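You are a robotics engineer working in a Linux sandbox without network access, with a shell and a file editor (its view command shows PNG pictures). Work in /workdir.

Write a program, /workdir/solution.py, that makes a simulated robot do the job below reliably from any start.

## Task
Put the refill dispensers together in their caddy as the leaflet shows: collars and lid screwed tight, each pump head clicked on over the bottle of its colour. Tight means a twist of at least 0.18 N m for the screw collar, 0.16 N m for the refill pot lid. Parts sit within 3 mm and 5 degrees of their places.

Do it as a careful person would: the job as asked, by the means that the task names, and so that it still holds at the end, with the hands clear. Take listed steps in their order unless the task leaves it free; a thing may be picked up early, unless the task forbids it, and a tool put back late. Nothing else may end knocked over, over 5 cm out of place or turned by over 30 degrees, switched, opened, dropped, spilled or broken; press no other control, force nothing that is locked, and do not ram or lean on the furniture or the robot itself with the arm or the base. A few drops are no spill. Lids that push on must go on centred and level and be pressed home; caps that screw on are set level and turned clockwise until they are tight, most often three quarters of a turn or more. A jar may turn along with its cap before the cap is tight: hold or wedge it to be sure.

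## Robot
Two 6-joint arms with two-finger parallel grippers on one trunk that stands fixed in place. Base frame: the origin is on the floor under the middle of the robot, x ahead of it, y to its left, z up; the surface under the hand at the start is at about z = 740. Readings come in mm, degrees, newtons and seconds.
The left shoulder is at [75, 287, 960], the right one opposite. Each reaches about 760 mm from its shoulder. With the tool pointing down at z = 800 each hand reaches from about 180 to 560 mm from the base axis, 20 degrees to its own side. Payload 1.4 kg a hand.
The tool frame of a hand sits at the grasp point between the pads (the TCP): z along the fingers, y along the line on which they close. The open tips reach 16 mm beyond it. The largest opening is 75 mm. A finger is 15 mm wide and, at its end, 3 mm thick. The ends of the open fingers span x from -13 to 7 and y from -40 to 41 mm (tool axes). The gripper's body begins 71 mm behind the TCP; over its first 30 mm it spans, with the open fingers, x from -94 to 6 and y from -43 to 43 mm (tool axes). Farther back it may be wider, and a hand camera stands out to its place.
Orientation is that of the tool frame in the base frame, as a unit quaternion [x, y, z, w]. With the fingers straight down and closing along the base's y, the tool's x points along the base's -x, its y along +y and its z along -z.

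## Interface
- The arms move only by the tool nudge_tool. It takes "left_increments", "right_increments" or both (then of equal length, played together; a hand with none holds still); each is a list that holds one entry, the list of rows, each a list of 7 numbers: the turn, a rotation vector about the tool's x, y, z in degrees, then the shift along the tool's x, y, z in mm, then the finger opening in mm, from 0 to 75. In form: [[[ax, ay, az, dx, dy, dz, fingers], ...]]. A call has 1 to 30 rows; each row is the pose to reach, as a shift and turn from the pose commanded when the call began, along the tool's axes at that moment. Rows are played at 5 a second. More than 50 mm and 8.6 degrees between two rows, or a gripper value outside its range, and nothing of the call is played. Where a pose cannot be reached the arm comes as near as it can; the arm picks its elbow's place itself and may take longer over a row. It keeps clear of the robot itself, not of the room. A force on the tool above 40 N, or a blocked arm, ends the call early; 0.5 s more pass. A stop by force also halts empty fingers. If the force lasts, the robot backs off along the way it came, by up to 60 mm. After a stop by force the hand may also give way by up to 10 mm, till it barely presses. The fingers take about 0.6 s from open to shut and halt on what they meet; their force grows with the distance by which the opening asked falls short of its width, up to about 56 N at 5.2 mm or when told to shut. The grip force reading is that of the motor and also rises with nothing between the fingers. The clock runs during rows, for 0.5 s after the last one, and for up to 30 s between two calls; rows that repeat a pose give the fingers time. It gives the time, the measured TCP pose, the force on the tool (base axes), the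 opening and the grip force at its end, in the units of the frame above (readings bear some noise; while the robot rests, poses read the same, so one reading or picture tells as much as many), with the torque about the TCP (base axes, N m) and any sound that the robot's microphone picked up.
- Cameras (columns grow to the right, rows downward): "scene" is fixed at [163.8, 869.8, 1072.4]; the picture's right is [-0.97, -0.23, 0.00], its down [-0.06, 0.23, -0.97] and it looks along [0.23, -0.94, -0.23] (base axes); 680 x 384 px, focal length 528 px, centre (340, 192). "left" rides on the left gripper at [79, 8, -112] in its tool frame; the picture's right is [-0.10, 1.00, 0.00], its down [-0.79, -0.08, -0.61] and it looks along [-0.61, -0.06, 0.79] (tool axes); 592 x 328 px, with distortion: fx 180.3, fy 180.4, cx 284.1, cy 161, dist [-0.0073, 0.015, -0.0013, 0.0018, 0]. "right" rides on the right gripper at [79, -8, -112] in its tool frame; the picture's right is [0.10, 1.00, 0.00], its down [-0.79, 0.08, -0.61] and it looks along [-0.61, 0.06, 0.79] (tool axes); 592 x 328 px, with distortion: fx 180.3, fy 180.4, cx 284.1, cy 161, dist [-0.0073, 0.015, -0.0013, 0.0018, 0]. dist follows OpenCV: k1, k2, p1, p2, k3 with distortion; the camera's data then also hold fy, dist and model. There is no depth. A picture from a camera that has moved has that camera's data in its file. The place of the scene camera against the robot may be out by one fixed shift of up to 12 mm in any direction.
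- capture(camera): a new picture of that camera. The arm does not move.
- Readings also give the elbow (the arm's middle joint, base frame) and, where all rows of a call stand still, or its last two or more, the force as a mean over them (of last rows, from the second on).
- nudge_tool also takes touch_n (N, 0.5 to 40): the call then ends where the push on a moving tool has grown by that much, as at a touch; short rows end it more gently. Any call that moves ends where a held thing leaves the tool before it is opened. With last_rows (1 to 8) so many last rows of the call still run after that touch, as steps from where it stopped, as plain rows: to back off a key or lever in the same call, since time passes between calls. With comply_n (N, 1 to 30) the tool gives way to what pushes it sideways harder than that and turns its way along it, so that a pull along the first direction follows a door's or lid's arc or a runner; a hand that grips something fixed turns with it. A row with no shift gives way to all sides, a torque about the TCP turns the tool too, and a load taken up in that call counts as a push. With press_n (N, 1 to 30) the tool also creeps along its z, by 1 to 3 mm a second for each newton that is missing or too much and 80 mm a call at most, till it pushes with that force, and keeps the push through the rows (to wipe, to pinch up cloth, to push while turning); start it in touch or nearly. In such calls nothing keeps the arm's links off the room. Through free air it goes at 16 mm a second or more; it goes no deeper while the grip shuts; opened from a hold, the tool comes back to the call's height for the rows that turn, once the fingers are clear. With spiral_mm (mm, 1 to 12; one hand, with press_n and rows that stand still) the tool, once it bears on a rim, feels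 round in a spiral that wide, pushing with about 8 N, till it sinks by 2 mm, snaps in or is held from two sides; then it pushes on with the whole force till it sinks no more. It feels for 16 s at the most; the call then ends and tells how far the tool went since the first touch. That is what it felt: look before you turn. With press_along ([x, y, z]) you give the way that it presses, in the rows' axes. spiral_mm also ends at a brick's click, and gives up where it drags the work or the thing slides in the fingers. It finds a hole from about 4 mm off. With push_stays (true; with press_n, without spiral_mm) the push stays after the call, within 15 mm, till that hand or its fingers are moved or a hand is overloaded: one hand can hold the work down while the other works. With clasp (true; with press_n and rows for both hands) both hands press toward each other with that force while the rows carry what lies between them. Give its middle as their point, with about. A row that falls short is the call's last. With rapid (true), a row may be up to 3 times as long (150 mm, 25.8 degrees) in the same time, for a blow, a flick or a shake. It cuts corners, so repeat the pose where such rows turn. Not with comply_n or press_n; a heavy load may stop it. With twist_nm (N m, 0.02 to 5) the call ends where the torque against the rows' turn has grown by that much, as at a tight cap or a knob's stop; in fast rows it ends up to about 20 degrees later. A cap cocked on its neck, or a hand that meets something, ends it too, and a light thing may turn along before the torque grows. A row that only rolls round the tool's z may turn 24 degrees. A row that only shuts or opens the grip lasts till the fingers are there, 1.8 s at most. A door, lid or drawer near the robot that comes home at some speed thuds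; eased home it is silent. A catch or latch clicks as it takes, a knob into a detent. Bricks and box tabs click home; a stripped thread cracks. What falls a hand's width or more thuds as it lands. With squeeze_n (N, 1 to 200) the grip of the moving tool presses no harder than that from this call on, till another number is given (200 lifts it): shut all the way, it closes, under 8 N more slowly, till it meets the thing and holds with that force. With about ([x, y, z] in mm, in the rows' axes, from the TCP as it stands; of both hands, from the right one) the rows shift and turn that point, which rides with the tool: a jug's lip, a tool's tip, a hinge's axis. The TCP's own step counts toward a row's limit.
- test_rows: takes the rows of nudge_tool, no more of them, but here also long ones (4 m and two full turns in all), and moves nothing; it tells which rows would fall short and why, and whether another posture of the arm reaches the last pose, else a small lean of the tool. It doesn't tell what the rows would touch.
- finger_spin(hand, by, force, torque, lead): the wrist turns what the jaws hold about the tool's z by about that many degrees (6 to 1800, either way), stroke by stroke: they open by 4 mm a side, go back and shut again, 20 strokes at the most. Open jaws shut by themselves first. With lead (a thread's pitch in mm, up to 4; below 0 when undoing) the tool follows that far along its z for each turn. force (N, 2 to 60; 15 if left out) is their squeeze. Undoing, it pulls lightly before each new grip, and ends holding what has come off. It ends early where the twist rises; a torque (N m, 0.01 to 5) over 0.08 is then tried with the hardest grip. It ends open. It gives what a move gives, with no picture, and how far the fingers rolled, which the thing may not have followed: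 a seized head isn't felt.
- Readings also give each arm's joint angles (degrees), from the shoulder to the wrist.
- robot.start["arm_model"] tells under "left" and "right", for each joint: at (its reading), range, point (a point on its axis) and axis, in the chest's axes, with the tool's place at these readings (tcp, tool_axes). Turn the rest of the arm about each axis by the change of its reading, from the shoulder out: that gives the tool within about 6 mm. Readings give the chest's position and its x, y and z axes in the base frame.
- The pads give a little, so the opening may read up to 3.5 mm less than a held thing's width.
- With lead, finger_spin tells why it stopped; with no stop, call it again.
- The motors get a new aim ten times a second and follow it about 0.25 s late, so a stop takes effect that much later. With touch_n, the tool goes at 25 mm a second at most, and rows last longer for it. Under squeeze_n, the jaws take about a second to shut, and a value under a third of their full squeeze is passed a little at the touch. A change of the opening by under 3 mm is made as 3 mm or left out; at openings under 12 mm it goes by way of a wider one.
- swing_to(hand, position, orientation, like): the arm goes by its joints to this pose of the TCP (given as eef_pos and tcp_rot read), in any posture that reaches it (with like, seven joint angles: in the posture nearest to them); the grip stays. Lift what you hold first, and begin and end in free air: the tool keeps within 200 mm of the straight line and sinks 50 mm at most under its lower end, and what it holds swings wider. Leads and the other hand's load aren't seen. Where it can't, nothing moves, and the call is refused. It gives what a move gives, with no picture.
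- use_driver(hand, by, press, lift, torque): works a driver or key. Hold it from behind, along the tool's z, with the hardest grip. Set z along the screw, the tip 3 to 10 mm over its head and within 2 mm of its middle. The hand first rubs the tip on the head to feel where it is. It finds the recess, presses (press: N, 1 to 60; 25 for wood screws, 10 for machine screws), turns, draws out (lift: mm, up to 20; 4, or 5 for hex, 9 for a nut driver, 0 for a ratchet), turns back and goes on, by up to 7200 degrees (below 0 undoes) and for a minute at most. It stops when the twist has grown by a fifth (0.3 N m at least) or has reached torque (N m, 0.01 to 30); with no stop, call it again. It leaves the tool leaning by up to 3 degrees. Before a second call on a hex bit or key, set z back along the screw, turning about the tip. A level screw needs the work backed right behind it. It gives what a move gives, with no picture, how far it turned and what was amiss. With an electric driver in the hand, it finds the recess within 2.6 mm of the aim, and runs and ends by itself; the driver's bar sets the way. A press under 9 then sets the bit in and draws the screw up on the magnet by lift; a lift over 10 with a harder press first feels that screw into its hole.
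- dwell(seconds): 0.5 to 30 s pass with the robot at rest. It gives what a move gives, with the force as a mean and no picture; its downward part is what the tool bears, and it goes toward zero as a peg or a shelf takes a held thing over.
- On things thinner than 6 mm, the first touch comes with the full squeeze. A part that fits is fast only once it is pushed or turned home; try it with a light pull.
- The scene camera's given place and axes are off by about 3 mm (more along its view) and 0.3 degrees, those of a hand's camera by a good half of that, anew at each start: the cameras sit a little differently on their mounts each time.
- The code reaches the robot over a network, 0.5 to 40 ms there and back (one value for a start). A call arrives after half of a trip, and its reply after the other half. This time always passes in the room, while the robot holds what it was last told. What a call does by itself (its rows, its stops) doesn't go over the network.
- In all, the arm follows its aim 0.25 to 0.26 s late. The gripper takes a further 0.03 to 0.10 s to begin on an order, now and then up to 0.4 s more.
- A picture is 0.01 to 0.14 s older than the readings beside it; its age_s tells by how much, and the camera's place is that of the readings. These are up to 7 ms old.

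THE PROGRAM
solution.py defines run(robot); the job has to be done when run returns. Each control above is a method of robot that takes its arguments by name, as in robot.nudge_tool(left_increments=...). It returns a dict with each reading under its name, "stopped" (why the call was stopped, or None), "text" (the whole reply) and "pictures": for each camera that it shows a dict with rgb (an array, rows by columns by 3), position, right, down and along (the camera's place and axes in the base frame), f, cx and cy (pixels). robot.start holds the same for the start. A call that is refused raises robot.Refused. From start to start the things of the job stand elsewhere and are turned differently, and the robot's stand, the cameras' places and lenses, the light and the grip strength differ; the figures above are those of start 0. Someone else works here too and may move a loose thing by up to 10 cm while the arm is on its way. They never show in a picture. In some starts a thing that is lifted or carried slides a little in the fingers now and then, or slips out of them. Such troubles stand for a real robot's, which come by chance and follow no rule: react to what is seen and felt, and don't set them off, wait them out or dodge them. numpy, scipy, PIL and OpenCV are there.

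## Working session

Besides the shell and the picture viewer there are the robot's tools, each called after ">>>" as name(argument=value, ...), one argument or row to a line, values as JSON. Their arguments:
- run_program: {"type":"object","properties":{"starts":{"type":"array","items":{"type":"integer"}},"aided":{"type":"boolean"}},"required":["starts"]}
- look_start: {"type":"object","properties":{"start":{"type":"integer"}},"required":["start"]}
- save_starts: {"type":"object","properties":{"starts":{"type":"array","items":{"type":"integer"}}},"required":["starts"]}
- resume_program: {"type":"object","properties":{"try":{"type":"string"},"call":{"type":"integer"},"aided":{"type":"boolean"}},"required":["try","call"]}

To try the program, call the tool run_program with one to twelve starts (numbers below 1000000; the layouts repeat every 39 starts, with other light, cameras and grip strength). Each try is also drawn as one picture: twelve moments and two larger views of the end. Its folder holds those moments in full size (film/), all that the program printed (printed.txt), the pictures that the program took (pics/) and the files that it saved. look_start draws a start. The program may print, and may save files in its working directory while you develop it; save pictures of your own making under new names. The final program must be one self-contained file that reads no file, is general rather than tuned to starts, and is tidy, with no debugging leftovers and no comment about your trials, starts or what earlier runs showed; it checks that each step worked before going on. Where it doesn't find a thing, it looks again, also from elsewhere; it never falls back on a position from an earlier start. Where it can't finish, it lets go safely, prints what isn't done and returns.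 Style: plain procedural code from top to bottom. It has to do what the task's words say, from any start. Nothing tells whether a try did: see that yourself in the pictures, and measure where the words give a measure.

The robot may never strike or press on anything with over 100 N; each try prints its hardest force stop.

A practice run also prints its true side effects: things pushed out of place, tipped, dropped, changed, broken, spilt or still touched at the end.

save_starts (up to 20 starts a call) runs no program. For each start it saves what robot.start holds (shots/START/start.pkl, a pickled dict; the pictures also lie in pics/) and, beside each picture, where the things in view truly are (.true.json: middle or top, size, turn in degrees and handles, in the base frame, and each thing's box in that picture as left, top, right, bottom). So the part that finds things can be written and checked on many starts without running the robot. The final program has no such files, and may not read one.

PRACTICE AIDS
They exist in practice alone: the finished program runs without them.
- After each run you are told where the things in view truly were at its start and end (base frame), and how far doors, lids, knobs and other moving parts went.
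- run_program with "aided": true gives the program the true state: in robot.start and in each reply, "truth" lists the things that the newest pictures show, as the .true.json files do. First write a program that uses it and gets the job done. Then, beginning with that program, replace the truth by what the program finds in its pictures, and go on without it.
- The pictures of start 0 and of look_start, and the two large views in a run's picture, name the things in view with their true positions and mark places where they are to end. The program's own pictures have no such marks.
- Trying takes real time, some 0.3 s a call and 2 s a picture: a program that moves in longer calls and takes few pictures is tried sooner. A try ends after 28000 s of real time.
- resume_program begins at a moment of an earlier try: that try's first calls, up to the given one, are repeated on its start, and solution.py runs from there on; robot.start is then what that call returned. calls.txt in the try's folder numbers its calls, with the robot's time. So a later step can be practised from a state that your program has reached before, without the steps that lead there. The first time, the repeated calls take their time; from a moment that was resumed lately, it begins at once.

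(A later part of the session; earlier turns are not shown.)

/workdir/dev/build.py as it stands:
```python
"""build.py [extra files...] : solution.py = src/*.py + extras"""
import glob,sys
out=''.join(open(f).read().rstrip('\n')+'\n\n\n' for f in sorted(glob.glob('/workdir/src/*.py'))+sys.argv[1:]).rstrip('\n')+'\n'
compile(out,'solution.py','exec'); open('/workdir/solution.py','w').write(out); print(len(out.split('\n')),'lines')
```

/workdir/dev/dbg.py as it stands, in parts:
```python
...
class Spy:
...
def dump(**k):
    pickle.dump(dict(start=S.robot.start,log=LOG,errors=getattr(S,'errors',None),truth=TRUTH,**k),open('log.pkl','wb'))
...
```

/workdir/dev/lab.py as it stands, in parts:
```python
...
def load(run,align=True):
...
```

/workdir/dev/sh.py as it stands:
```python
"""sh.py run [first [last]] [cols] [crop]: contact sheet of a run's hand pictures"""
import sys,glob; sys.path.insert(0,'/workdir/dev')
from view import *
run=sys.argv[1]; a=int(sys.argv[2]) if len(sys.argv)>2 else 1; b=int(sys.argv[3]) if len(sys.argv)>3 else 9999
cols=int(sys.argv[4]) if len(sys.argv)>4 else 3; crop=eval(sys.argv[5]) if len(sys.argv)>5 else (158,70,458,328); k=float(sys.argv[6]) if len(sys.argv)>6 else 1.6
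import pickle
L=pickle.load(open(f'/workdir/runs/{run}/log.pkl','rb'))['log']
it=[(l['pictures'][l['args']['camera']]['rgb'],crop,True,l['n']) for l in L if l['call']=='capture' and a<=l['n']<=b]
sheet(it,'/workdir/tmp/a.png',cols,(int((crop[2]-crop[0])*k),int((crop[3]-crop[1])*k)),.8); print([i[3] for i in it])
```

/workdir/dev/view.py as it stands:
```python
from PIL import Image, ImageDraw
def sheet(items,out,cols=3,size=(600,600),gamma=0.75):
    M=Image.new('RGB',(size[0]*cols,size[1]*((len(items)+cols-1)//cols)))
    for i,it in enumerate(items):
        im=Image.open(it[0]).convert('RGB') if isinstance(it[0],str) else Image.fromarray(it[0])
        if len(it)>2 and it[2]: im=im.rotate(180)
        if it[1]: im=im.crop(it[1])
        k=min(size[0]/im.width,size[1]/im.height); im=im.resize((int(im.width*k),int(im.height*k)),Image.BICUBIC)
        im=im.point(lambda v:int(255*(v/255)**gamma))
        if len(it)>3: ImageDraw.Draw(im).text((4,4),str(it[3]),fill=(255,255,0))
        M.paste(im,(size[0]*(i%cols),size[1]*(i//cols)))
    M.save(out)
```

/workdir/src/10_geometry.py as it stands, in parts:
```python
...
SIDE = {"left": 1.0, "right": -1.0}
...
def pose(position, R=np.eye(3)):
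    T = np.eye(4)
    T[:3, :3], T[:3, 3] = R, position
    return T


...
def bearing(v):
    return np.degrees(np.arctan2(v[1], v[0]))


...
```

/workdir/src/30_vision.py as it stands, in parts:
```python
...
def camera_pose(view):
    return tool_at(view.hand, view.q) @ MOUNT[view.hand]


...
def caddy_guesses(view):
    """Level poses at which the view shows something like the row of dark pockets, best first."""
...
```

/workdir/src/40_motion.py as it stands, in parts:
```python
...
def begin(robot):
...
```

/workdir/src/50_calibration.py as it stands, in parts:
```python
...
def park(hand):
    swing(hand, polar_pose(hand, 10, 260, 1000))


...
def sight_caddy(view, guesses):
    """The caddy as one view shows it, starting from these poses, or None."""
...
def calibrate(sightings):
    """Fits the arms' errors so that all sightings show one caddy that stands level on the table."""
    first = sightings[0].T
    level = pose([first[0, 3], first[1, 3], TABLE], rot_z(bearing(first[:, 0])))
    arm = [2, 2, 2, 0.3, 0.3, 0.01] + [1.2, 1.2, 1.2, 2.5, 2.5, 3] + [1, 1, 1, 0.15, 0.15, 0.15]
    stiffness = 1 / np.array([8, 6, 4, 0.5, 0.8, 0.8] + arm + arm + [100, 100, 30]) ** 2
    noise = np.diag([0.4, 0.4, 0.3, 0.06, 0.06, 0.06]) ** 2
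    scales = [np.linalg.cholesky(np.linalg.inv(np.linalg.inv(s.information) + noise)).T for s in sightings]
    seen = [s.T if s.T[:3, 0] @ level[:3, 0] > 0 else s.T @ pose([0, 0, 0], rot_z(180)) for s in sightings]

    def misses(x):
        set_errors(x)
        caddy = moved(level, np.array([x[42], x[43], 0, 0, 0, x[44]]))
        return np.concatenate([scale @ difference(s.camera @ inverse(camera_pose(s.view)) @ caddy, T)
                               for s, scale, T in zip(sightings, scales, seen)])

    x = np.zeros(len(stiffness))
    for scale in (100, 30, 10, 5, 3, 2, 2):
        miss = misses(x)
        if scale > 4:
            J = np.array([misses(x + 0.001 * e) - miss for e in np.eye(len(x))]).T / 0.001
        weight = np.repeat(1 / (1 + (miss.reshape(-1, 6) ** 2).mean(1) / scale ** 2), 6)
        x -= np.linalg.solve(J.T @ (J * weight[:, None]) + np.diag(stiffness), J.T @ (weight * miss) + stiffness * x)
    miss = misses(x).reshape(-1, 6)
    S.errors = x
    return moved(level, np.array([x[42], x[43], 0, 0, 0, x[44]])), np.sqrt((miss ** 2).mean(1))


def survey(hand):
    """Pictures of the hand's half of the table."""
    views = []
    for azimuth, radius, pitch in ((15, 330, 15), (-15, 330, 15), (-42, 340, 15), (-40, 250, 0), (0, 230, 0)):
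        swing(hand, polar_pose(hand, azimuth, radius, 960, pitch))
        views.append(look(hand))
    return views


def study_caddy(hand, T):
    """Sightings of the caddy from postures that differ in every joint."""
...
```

View /workdir/runs/021_start1/film.png

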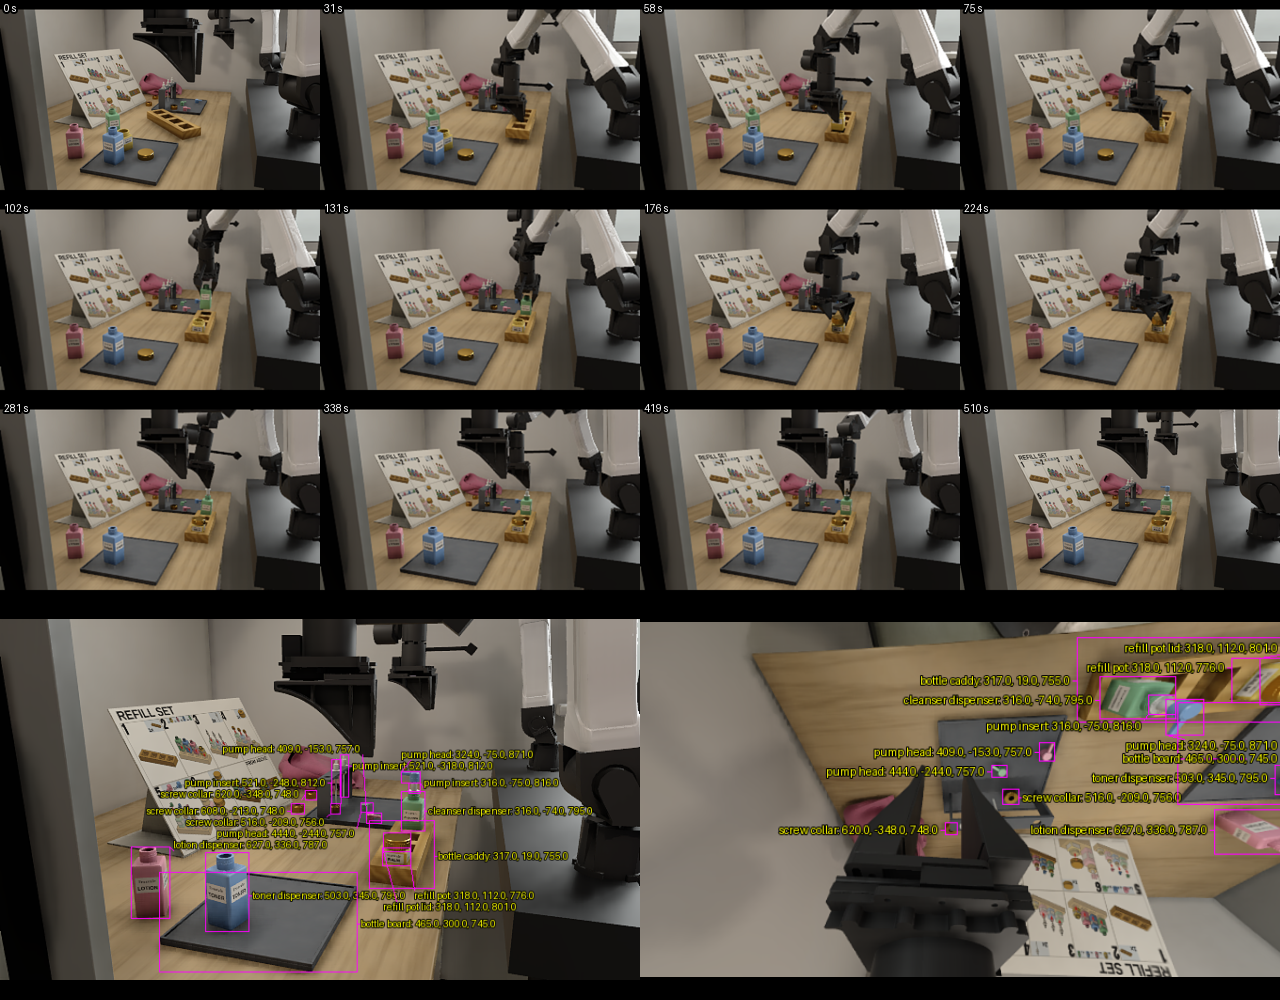

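```bash
cd /workdir; export OMP_NUM_THREADS=1; python3 - <<'E'
import pickle
D=pickle.load(open('runs/021_start1/log.pkl','rb'))
for l in D['log'][160:190]:
    t=[(x['centre'],x['yaw']) for x in l.get('truth',[]) or [] if x['name']=='screw collar' and x['centre'][0]<560]
    print(l['n'],l['call'],l.get('time'),l.get('right_eef_pos'),l.get('right_width'),l.get('right_wrist_force'),l.get('stopped'),t, [x for x in l['text'].split('\n') if x.startswith('heard')])
E
python3 dev/sh.py 021_start1 165 182 3 "(100,30,500,328)" 1.2
```

```text
161 nudge_tool 281.6 [309.6, -65.8, 890.8] 10.9 [0.7, -0.1, -0.1] None [([470.0, -167.0, 756.0], -64.0)] []
162 nudge_tool 282.6 [309.6, -65.8, 890.8] 10.9 [-0.3, 0.4, -0.9] None [([470.0, -167.0, 756.0], -64.0)] []
163 nudge_tool 283.5 [309.6, -65.8, 890.8] 10.9 [0.0, 0.0, 0.0] None [([470.0, -167.0, 756.0], -64.0)] []
164 nudge_tool 284.4 [309.6, -65.8, 890.8] 10.9 [0.2, 0.4, -0.6] None [([470.0, -167.0, 756.0], -64.0)] []
165 nudge_tool 285.7 [309.5, -65.8, 883.0] 10.9 [-0.4, -0.4, -0.1] None [([470.0, -167.0, 756.0], -64.0)] []
166 nudge_tool 287.1 [309.8, -65.4, 876.3] 10.9 [0.3, -0.7, 1.3] None [([470.0, -167.0, 756.0], -64.0)] []
167 nudge_tool 288.2 [310.0, -65.2, 871.3] 10.9 [1.0, 0.2, 0.8] None [([470.0, -167.0, 756.0], -64.0)] []
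168 capture None None None None None [([470.0, -167.0, 756.0], -64.0)] []
169 nudge_tool 289.1 [309.5, -65.7, 870.9] 23.8 [-0.2, 0.7, 0.2] None [([470.0, -167.0, 756.0], -64.0)] []
170 nudge_tool 291.6 [308.9, -67.1, 927.0] 23.8 [0.2, 0.5, -1.5] None [([470.0, -167.0, 756.0], -64.0)] []
171 capture None None None None None [([470.0, -167.0, 756.0], -64.0)] []
172 nudge_tool 299.0 [468.9, -157.9, 848.4] 49.6 [-0.1, 0.7, 0.6] None [([470.0, -167.0, 756.0], -64.0)] []
173 nudge_tool 300.3 [468.8, -157.9, 818.0] 49.6 [-1.1, 0.6, 1.4] None [([470.0, -167.0, 756.0], -64.0)] []
174 capture None None None None None [([470.0, -167.0, 756.0], -64.0)] []
175 nudge_tool 302.2 [469.4, -161.3, 778.1] 49.6 [0.5, -0.1, 0.4] None [([516.0, -209.0, 756.0], -61.0)] []
176 capture None None None None None [([516.0, -209.0, 756.0], -61.0)] []
177 nudge_tool 304.2 [469.4, -161.2, 766.5] 49.6 [0.0, -0.2, 2.3] None [([516.0, -209.0, 756.0], -61.0)] []
178 nudge_tool 305.1 [469.4, -161.0, 766.9] 49.6 [-0.9, 0.0, 0.8] None [([516.0, -209.0, 756.0], -61.0)] []
179 nudge_tool 306.0 [469.4, -161.0, 766.9] 49.6 [-0.4, 1.1, 0.2] None [([516.0, -209.0, 756.0], -61.0)] []
180 nudge_tool 306.9 [469.5, -161.2, 766.9] 49.6 [-0.3, 0.5, 0.6] None [([516.0, -209.0, 756.0], -61.0)] []
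181 nudge_tool 307.8 [469.5, -161.2, 766.9] 49.6 [0.2, 0.5, 0.3] None [([516.0, -209.0, 756.0], -61.0)] []
182 nudge_tool 308.7 [469.5, -161.2, 766.9] 49.6 [0.2, 0.5, 1.1] None [([516.0, -209.0, 756.0], -61.0)] []
183 nudge_tool 311.5 [469.7, -161.3, 766.9] 0.0 [1.8, 1.0, 0.2] None [([516.0, -209.0, 756.0], -61.0)] []
184 capture None None None None None [([516.0, -209.0, 756.0], -61.0)] []
185 nudge_tool 313.0 [468.3, -162.8, 785.9] 0.0 [1.3, 1.8, -2.2] None [([516.0, -209.0, 756.0], -61.0)] []
186 capture None None None None None [([516.0, -209.0, 756.0], -61.0)] []
187 nudge_tool 319.9 [333.4, -95.1, 905.3] 0.0 [5.4, 2.6, 0.3] None [([516.0, -209.0, 756.0], -61.0)] []
188 nudge_tool 322.4 [316.4, -70.0, 906.3] 0.0 [0.0, 0.2, 1.2] None [([516.0, -209.0, 756.0], -61.0)] []
189 capture None None None None None [([516.0, -209.0, 756.0], -61.0)] []
190 nudge_tool 324.6 [312.8, -69.3, 891.9] 0.0 [2.1, 0.2, -0.2] None [([516.0, -209.0, 756.0], -61.0)] []
[168, 171, 174, 176]
```

View /workdir/tmp/a.png

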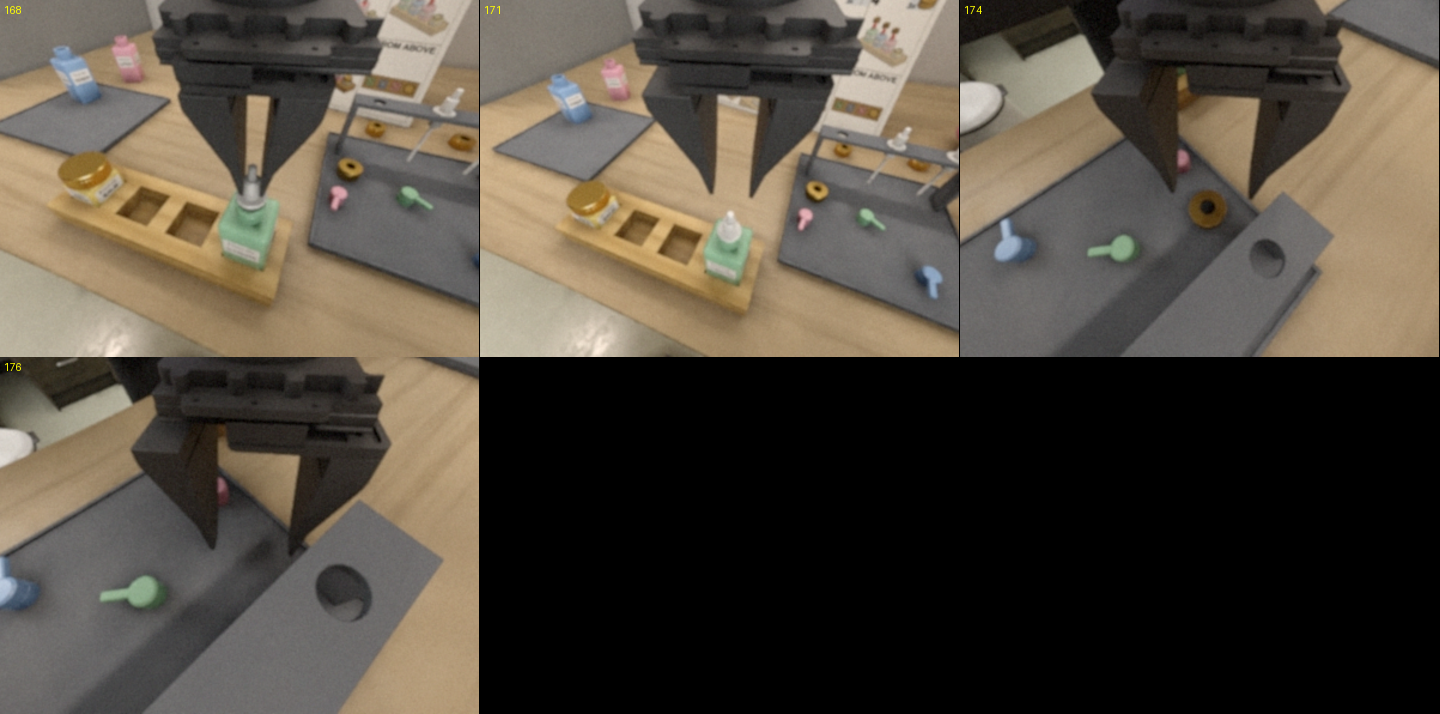

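```bash
cd /workdir; for r in runs/005* runs/007* runs/011* runs/021*; do echo $r $(ls -l --time-style=full-iso $r/pics | awk 'NR>1{print $7}' | sort | sed -n '1p;$p' | cut -c1-8) $(ls $r/pics | wc -l) $(stat -c '%w %y' $r | cut -c12-19,47-55); done; tail -5 runs/021_start1/calls.txt | cut -c1-200; du -sh runs; df -h /workdir | tail -1; nproc
```

```text
runs/005_start3 00:00:00 00:00:00 224 01:35:46 01:37:27
runs/005_start5 00:00:00 00:00:00 224 01:35:46 01:37:23
runs/005_start7 00:00:00 00:00:00 224 01:35:46 01:37:27
runs/007_start1 00:00:00 00:00:00 50 02:05:41 02:06:32
runs/007_start23 00:00:00 00:00:00 50 02:05:41 02:06:33
runs/007_start5 00:00:00 00:00:00 50 02:05:41 02:06:32
runs/011_start14 00:00:00 00:00:00 6 02:17:34 02:19:26
runs/011_start5 00:00:00 00:00:00 6 02:17:34 02:19:24
runs/021_start1 00:00:00 00:00:00 108 03:04:51 03:09:21
310 500.3 s nudge_tool
311 502.4 s nudge_tool
312 502.4 s capture
313 509.0 s nudge_tool
314 510.3 s nudge_tool
719M	runs
/dev/vda        252G  2.8G   79G   4% /
2
```

```bash
cd /workdir; cat dev/x_survey.py dev/view.py; cat runs/007_start5/printed.txt | head -20; du -sh runs/007_start5; cat tmp/plan.py
```

```text
def run(robot):
    begin(Spy(robot)); t0=time.process_time()
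    try:
        views=[]
        park('right'); 
        for h in SIDE:
            views+=survey(h); park(h)
        ss=[sight_caddy(v,[g for _,g in caddy_guesses(v)[:3]]) for v in views]; ss=[s for s in ss if s]
        ss.sort(key=lambda s:-s.match*min(s.count,150))
        print([(s.view.hand[0],s.count,round(s.match,2)) for s in ss])
        for h in SIDE:
            T,m=calibrate(ss)
            v,s=study_caddy(h,T); views+=v; ss+=s; park(h); print(h,len(v),[(a.count,round(a.match,2)) for a in s])
        T,m=calibrate(ss); print(m)
        print(T[:3,3],bearing(T[:,0]),TRUTH['bottle caddy'][0]['centre'],TRUTH['bottle caddy'][0]['yaw'],time.process_time()-t0)
    finally: dump()
from PIL import Image, ImageDraw
def sheet(items,out,cols=3,size=(600,600),gamma=0.75):
    M=Image.new('RGB',(size[0]*cols,size[1]*((len(items)+cols-1)//cols)))
    for i,it in enumerate(items):
        im=Image.open(it[0]).convert('RGB') if isinstance(it[0],str) else Image.fromarray(it[0])
        if len(it)>2 and it[2]: im=im.rotate(180)
        if it[1]: im=im.crop(it[1])
        k=min(size[0]/im.width,size[1]/im.height); im=im.resize((int(im.width*k),int(im.height*k)),Image.BICUBIC)
        im=im.point(lambda v:int(255*(v/255)**gamma))
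        if len(it)>3: ImageDraw.Draw(im).text((4,4),str(it[3]),fill=(255,255,0))
        M.paste(im,(size[0]*(i%cols),size[1]*(i//cols)))
    M.save(out)
[('r', 157, np.float64(0.97)), ('r', 168, np.float64(0.96)), ('r', 159, np.float64(0.96)), ('l', 168, np.float64(0.94)), ('l', 168, np.float64(0.94)), ('l', 115, np.float64(0.97)), ('l', 116, np.float64(0.92)), ('l', 101, np.float64(0.97))]
left 6 [(164, np.float64(0.97)), (144, np.float64(0.98)), (152, np.float64(0.96)), (168, np.float64(0.95)), (168, np.float64(0.96)), (159, np.float64(0.96))]
right 6 [(140, np.float64(0.95)), (168, np.float64(0.96)), (168, np.float64(0.96)), (166, np.float64(0.95)), (143, np.float64(0.98)), (148, np.float64(0.95))]
[0.56 0.63 0.89 0.82 0.64 0.57 1.61 0.38 0.34 0.38 0.44 2.03 0.96 0.64 6.2  0.7  1.58 1.04 1.21 0.56]
[437.46  53.21 740.  ] 84.24602223103514 [443.0, 62.0, 755.0] -95.0 8.362718111
26M	runs/007_start5
exec(open('/workdir/dev/lab.py').read()); exec(open('/workdir/dev/world.py').read())
S.zero={};S.stand={};S.flange={}; set_errors(np.zeros(45))
for n in map(int,sys.argv[1:]) if len(sys.argv)>1 else range(39):
    T={}
    for f in glob.glob(f'/workdir/shots/{n}/pics/*.true.json'):
        for t in json.load(open(f))['things']: T[t['name'],tuple(t['centre'])]=t
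    world_from(list(T.values())); t0=time.time()
    cad=of('caddy')[0]; opts=plan_caddy(cad); c,D=opts[0]
    out=f'{n:2} cad {cad.T[0,3]:.0f},{cad.T[1,3]:.0f},{bearing(cad.T[:,0]):.0f} -> {D[0,3]:.0f},{D[1,3]:.0f},{bearing(D[:,0]):.0f} c{c:.1f} '
    def f(p): return '-' if p is None else f'{p.pitch}/{p.cost:.0f}'
    out+=' '.join(f(plan_grip(h,cad,D)) for h in SIDE)+' |'; cad.T=D
    for k,th in enumerate([of('bottle',c)[0] for c in('green','blue','pink')]+of('pot')):
        out+=' '+f(plan_grip('left',th,seat_in(D,k))); th.T=seat_in(D,k)
    for kind,z in (('insert',14),('collar',81),('head',112)):
        out+=' |'
        for k,th in enumerate(of(kind)):
            out+=' '+f(plan_grip('right',th,seat_in(D,k,z),kind=='collar')); th.T=seat_in(D,k,z)
    out+=' | '+f(plan_grip('left',of('lid')[0],seat_in(D,3,45),True))
    print(out,f'{time.time()-t0:.0f}s',flush=True)
```

```bash
cd /workdir; python3 - <<'E'
p='src/50_calibration.py'; s=open(p).read()
s=s.replace('''((15, 330, 15), (-15, 330, 15), (-42, 340, 15), (-40, 250, 0), (0, 230, 0)):''','''((25, 300, 10), (15, 440, 20), (-12, 450, 20), (-15, 330, 15), (-42, 340, 15),
                                   (-40, 250, 0), (0, 230, 0)):''')
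s=s.replace('''    stiffness = 1 / np.array([8, 6, 4, 0.5, 0.8, 0.8]''','''    stiffness = 1 / np.array([8, 6, 4, 0.5, 1.0, 0.8]''')
s+='''

def learn_the_arms():
    """Looks over the table and calibrates both arms on the caddy; gives the views and the caddy's pose."""
    views = []
    for hand in SIDE:
        park(hand)
    for hand in SIDE:
        views += survey(hand)
        park(hand)
    sightings = [sight_caddy(view, [guess for _, guess in caddy_guesses(view)[:3]]) for view in views]
    sightings = sorted(filter(None, sightings), key=lambda s: -s.match * min(s.count, 150))
    for hand in SIDE:
        T, _ = calibrate(sightings)
        more_views, more_sightings = study_caddy(hand, T)
        views, sightings = views + more_views, sightings + more_sightings
        park(hand)
    T, misses = calibrate(sightings)
    note("calibration", [s.view.hand[0] for s in sightings], misses)
    for view in views:
        view.camera = camera_pose(view)
    return views, T
'''
open(p,'w').write(s)
E
cat > dev/x_survey.py <<'E'
def note(*w): print(*w)
def run(robot):
    begin(Spy(robot)); t0=time.process_time()
    try:
        views,T=learn_the_arms()
        print(T[:3,3],bearing(T[:,0]),TRUTH['bottle caddy'][0]['centre'],TRUTH['bottle caddy'][0]['yaw'],time.process_time()-t0)
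    finally: dump()
E
python3 dev/build.py dev/dbg.py dev/x_survey.py
```

```text
1214 lines
```

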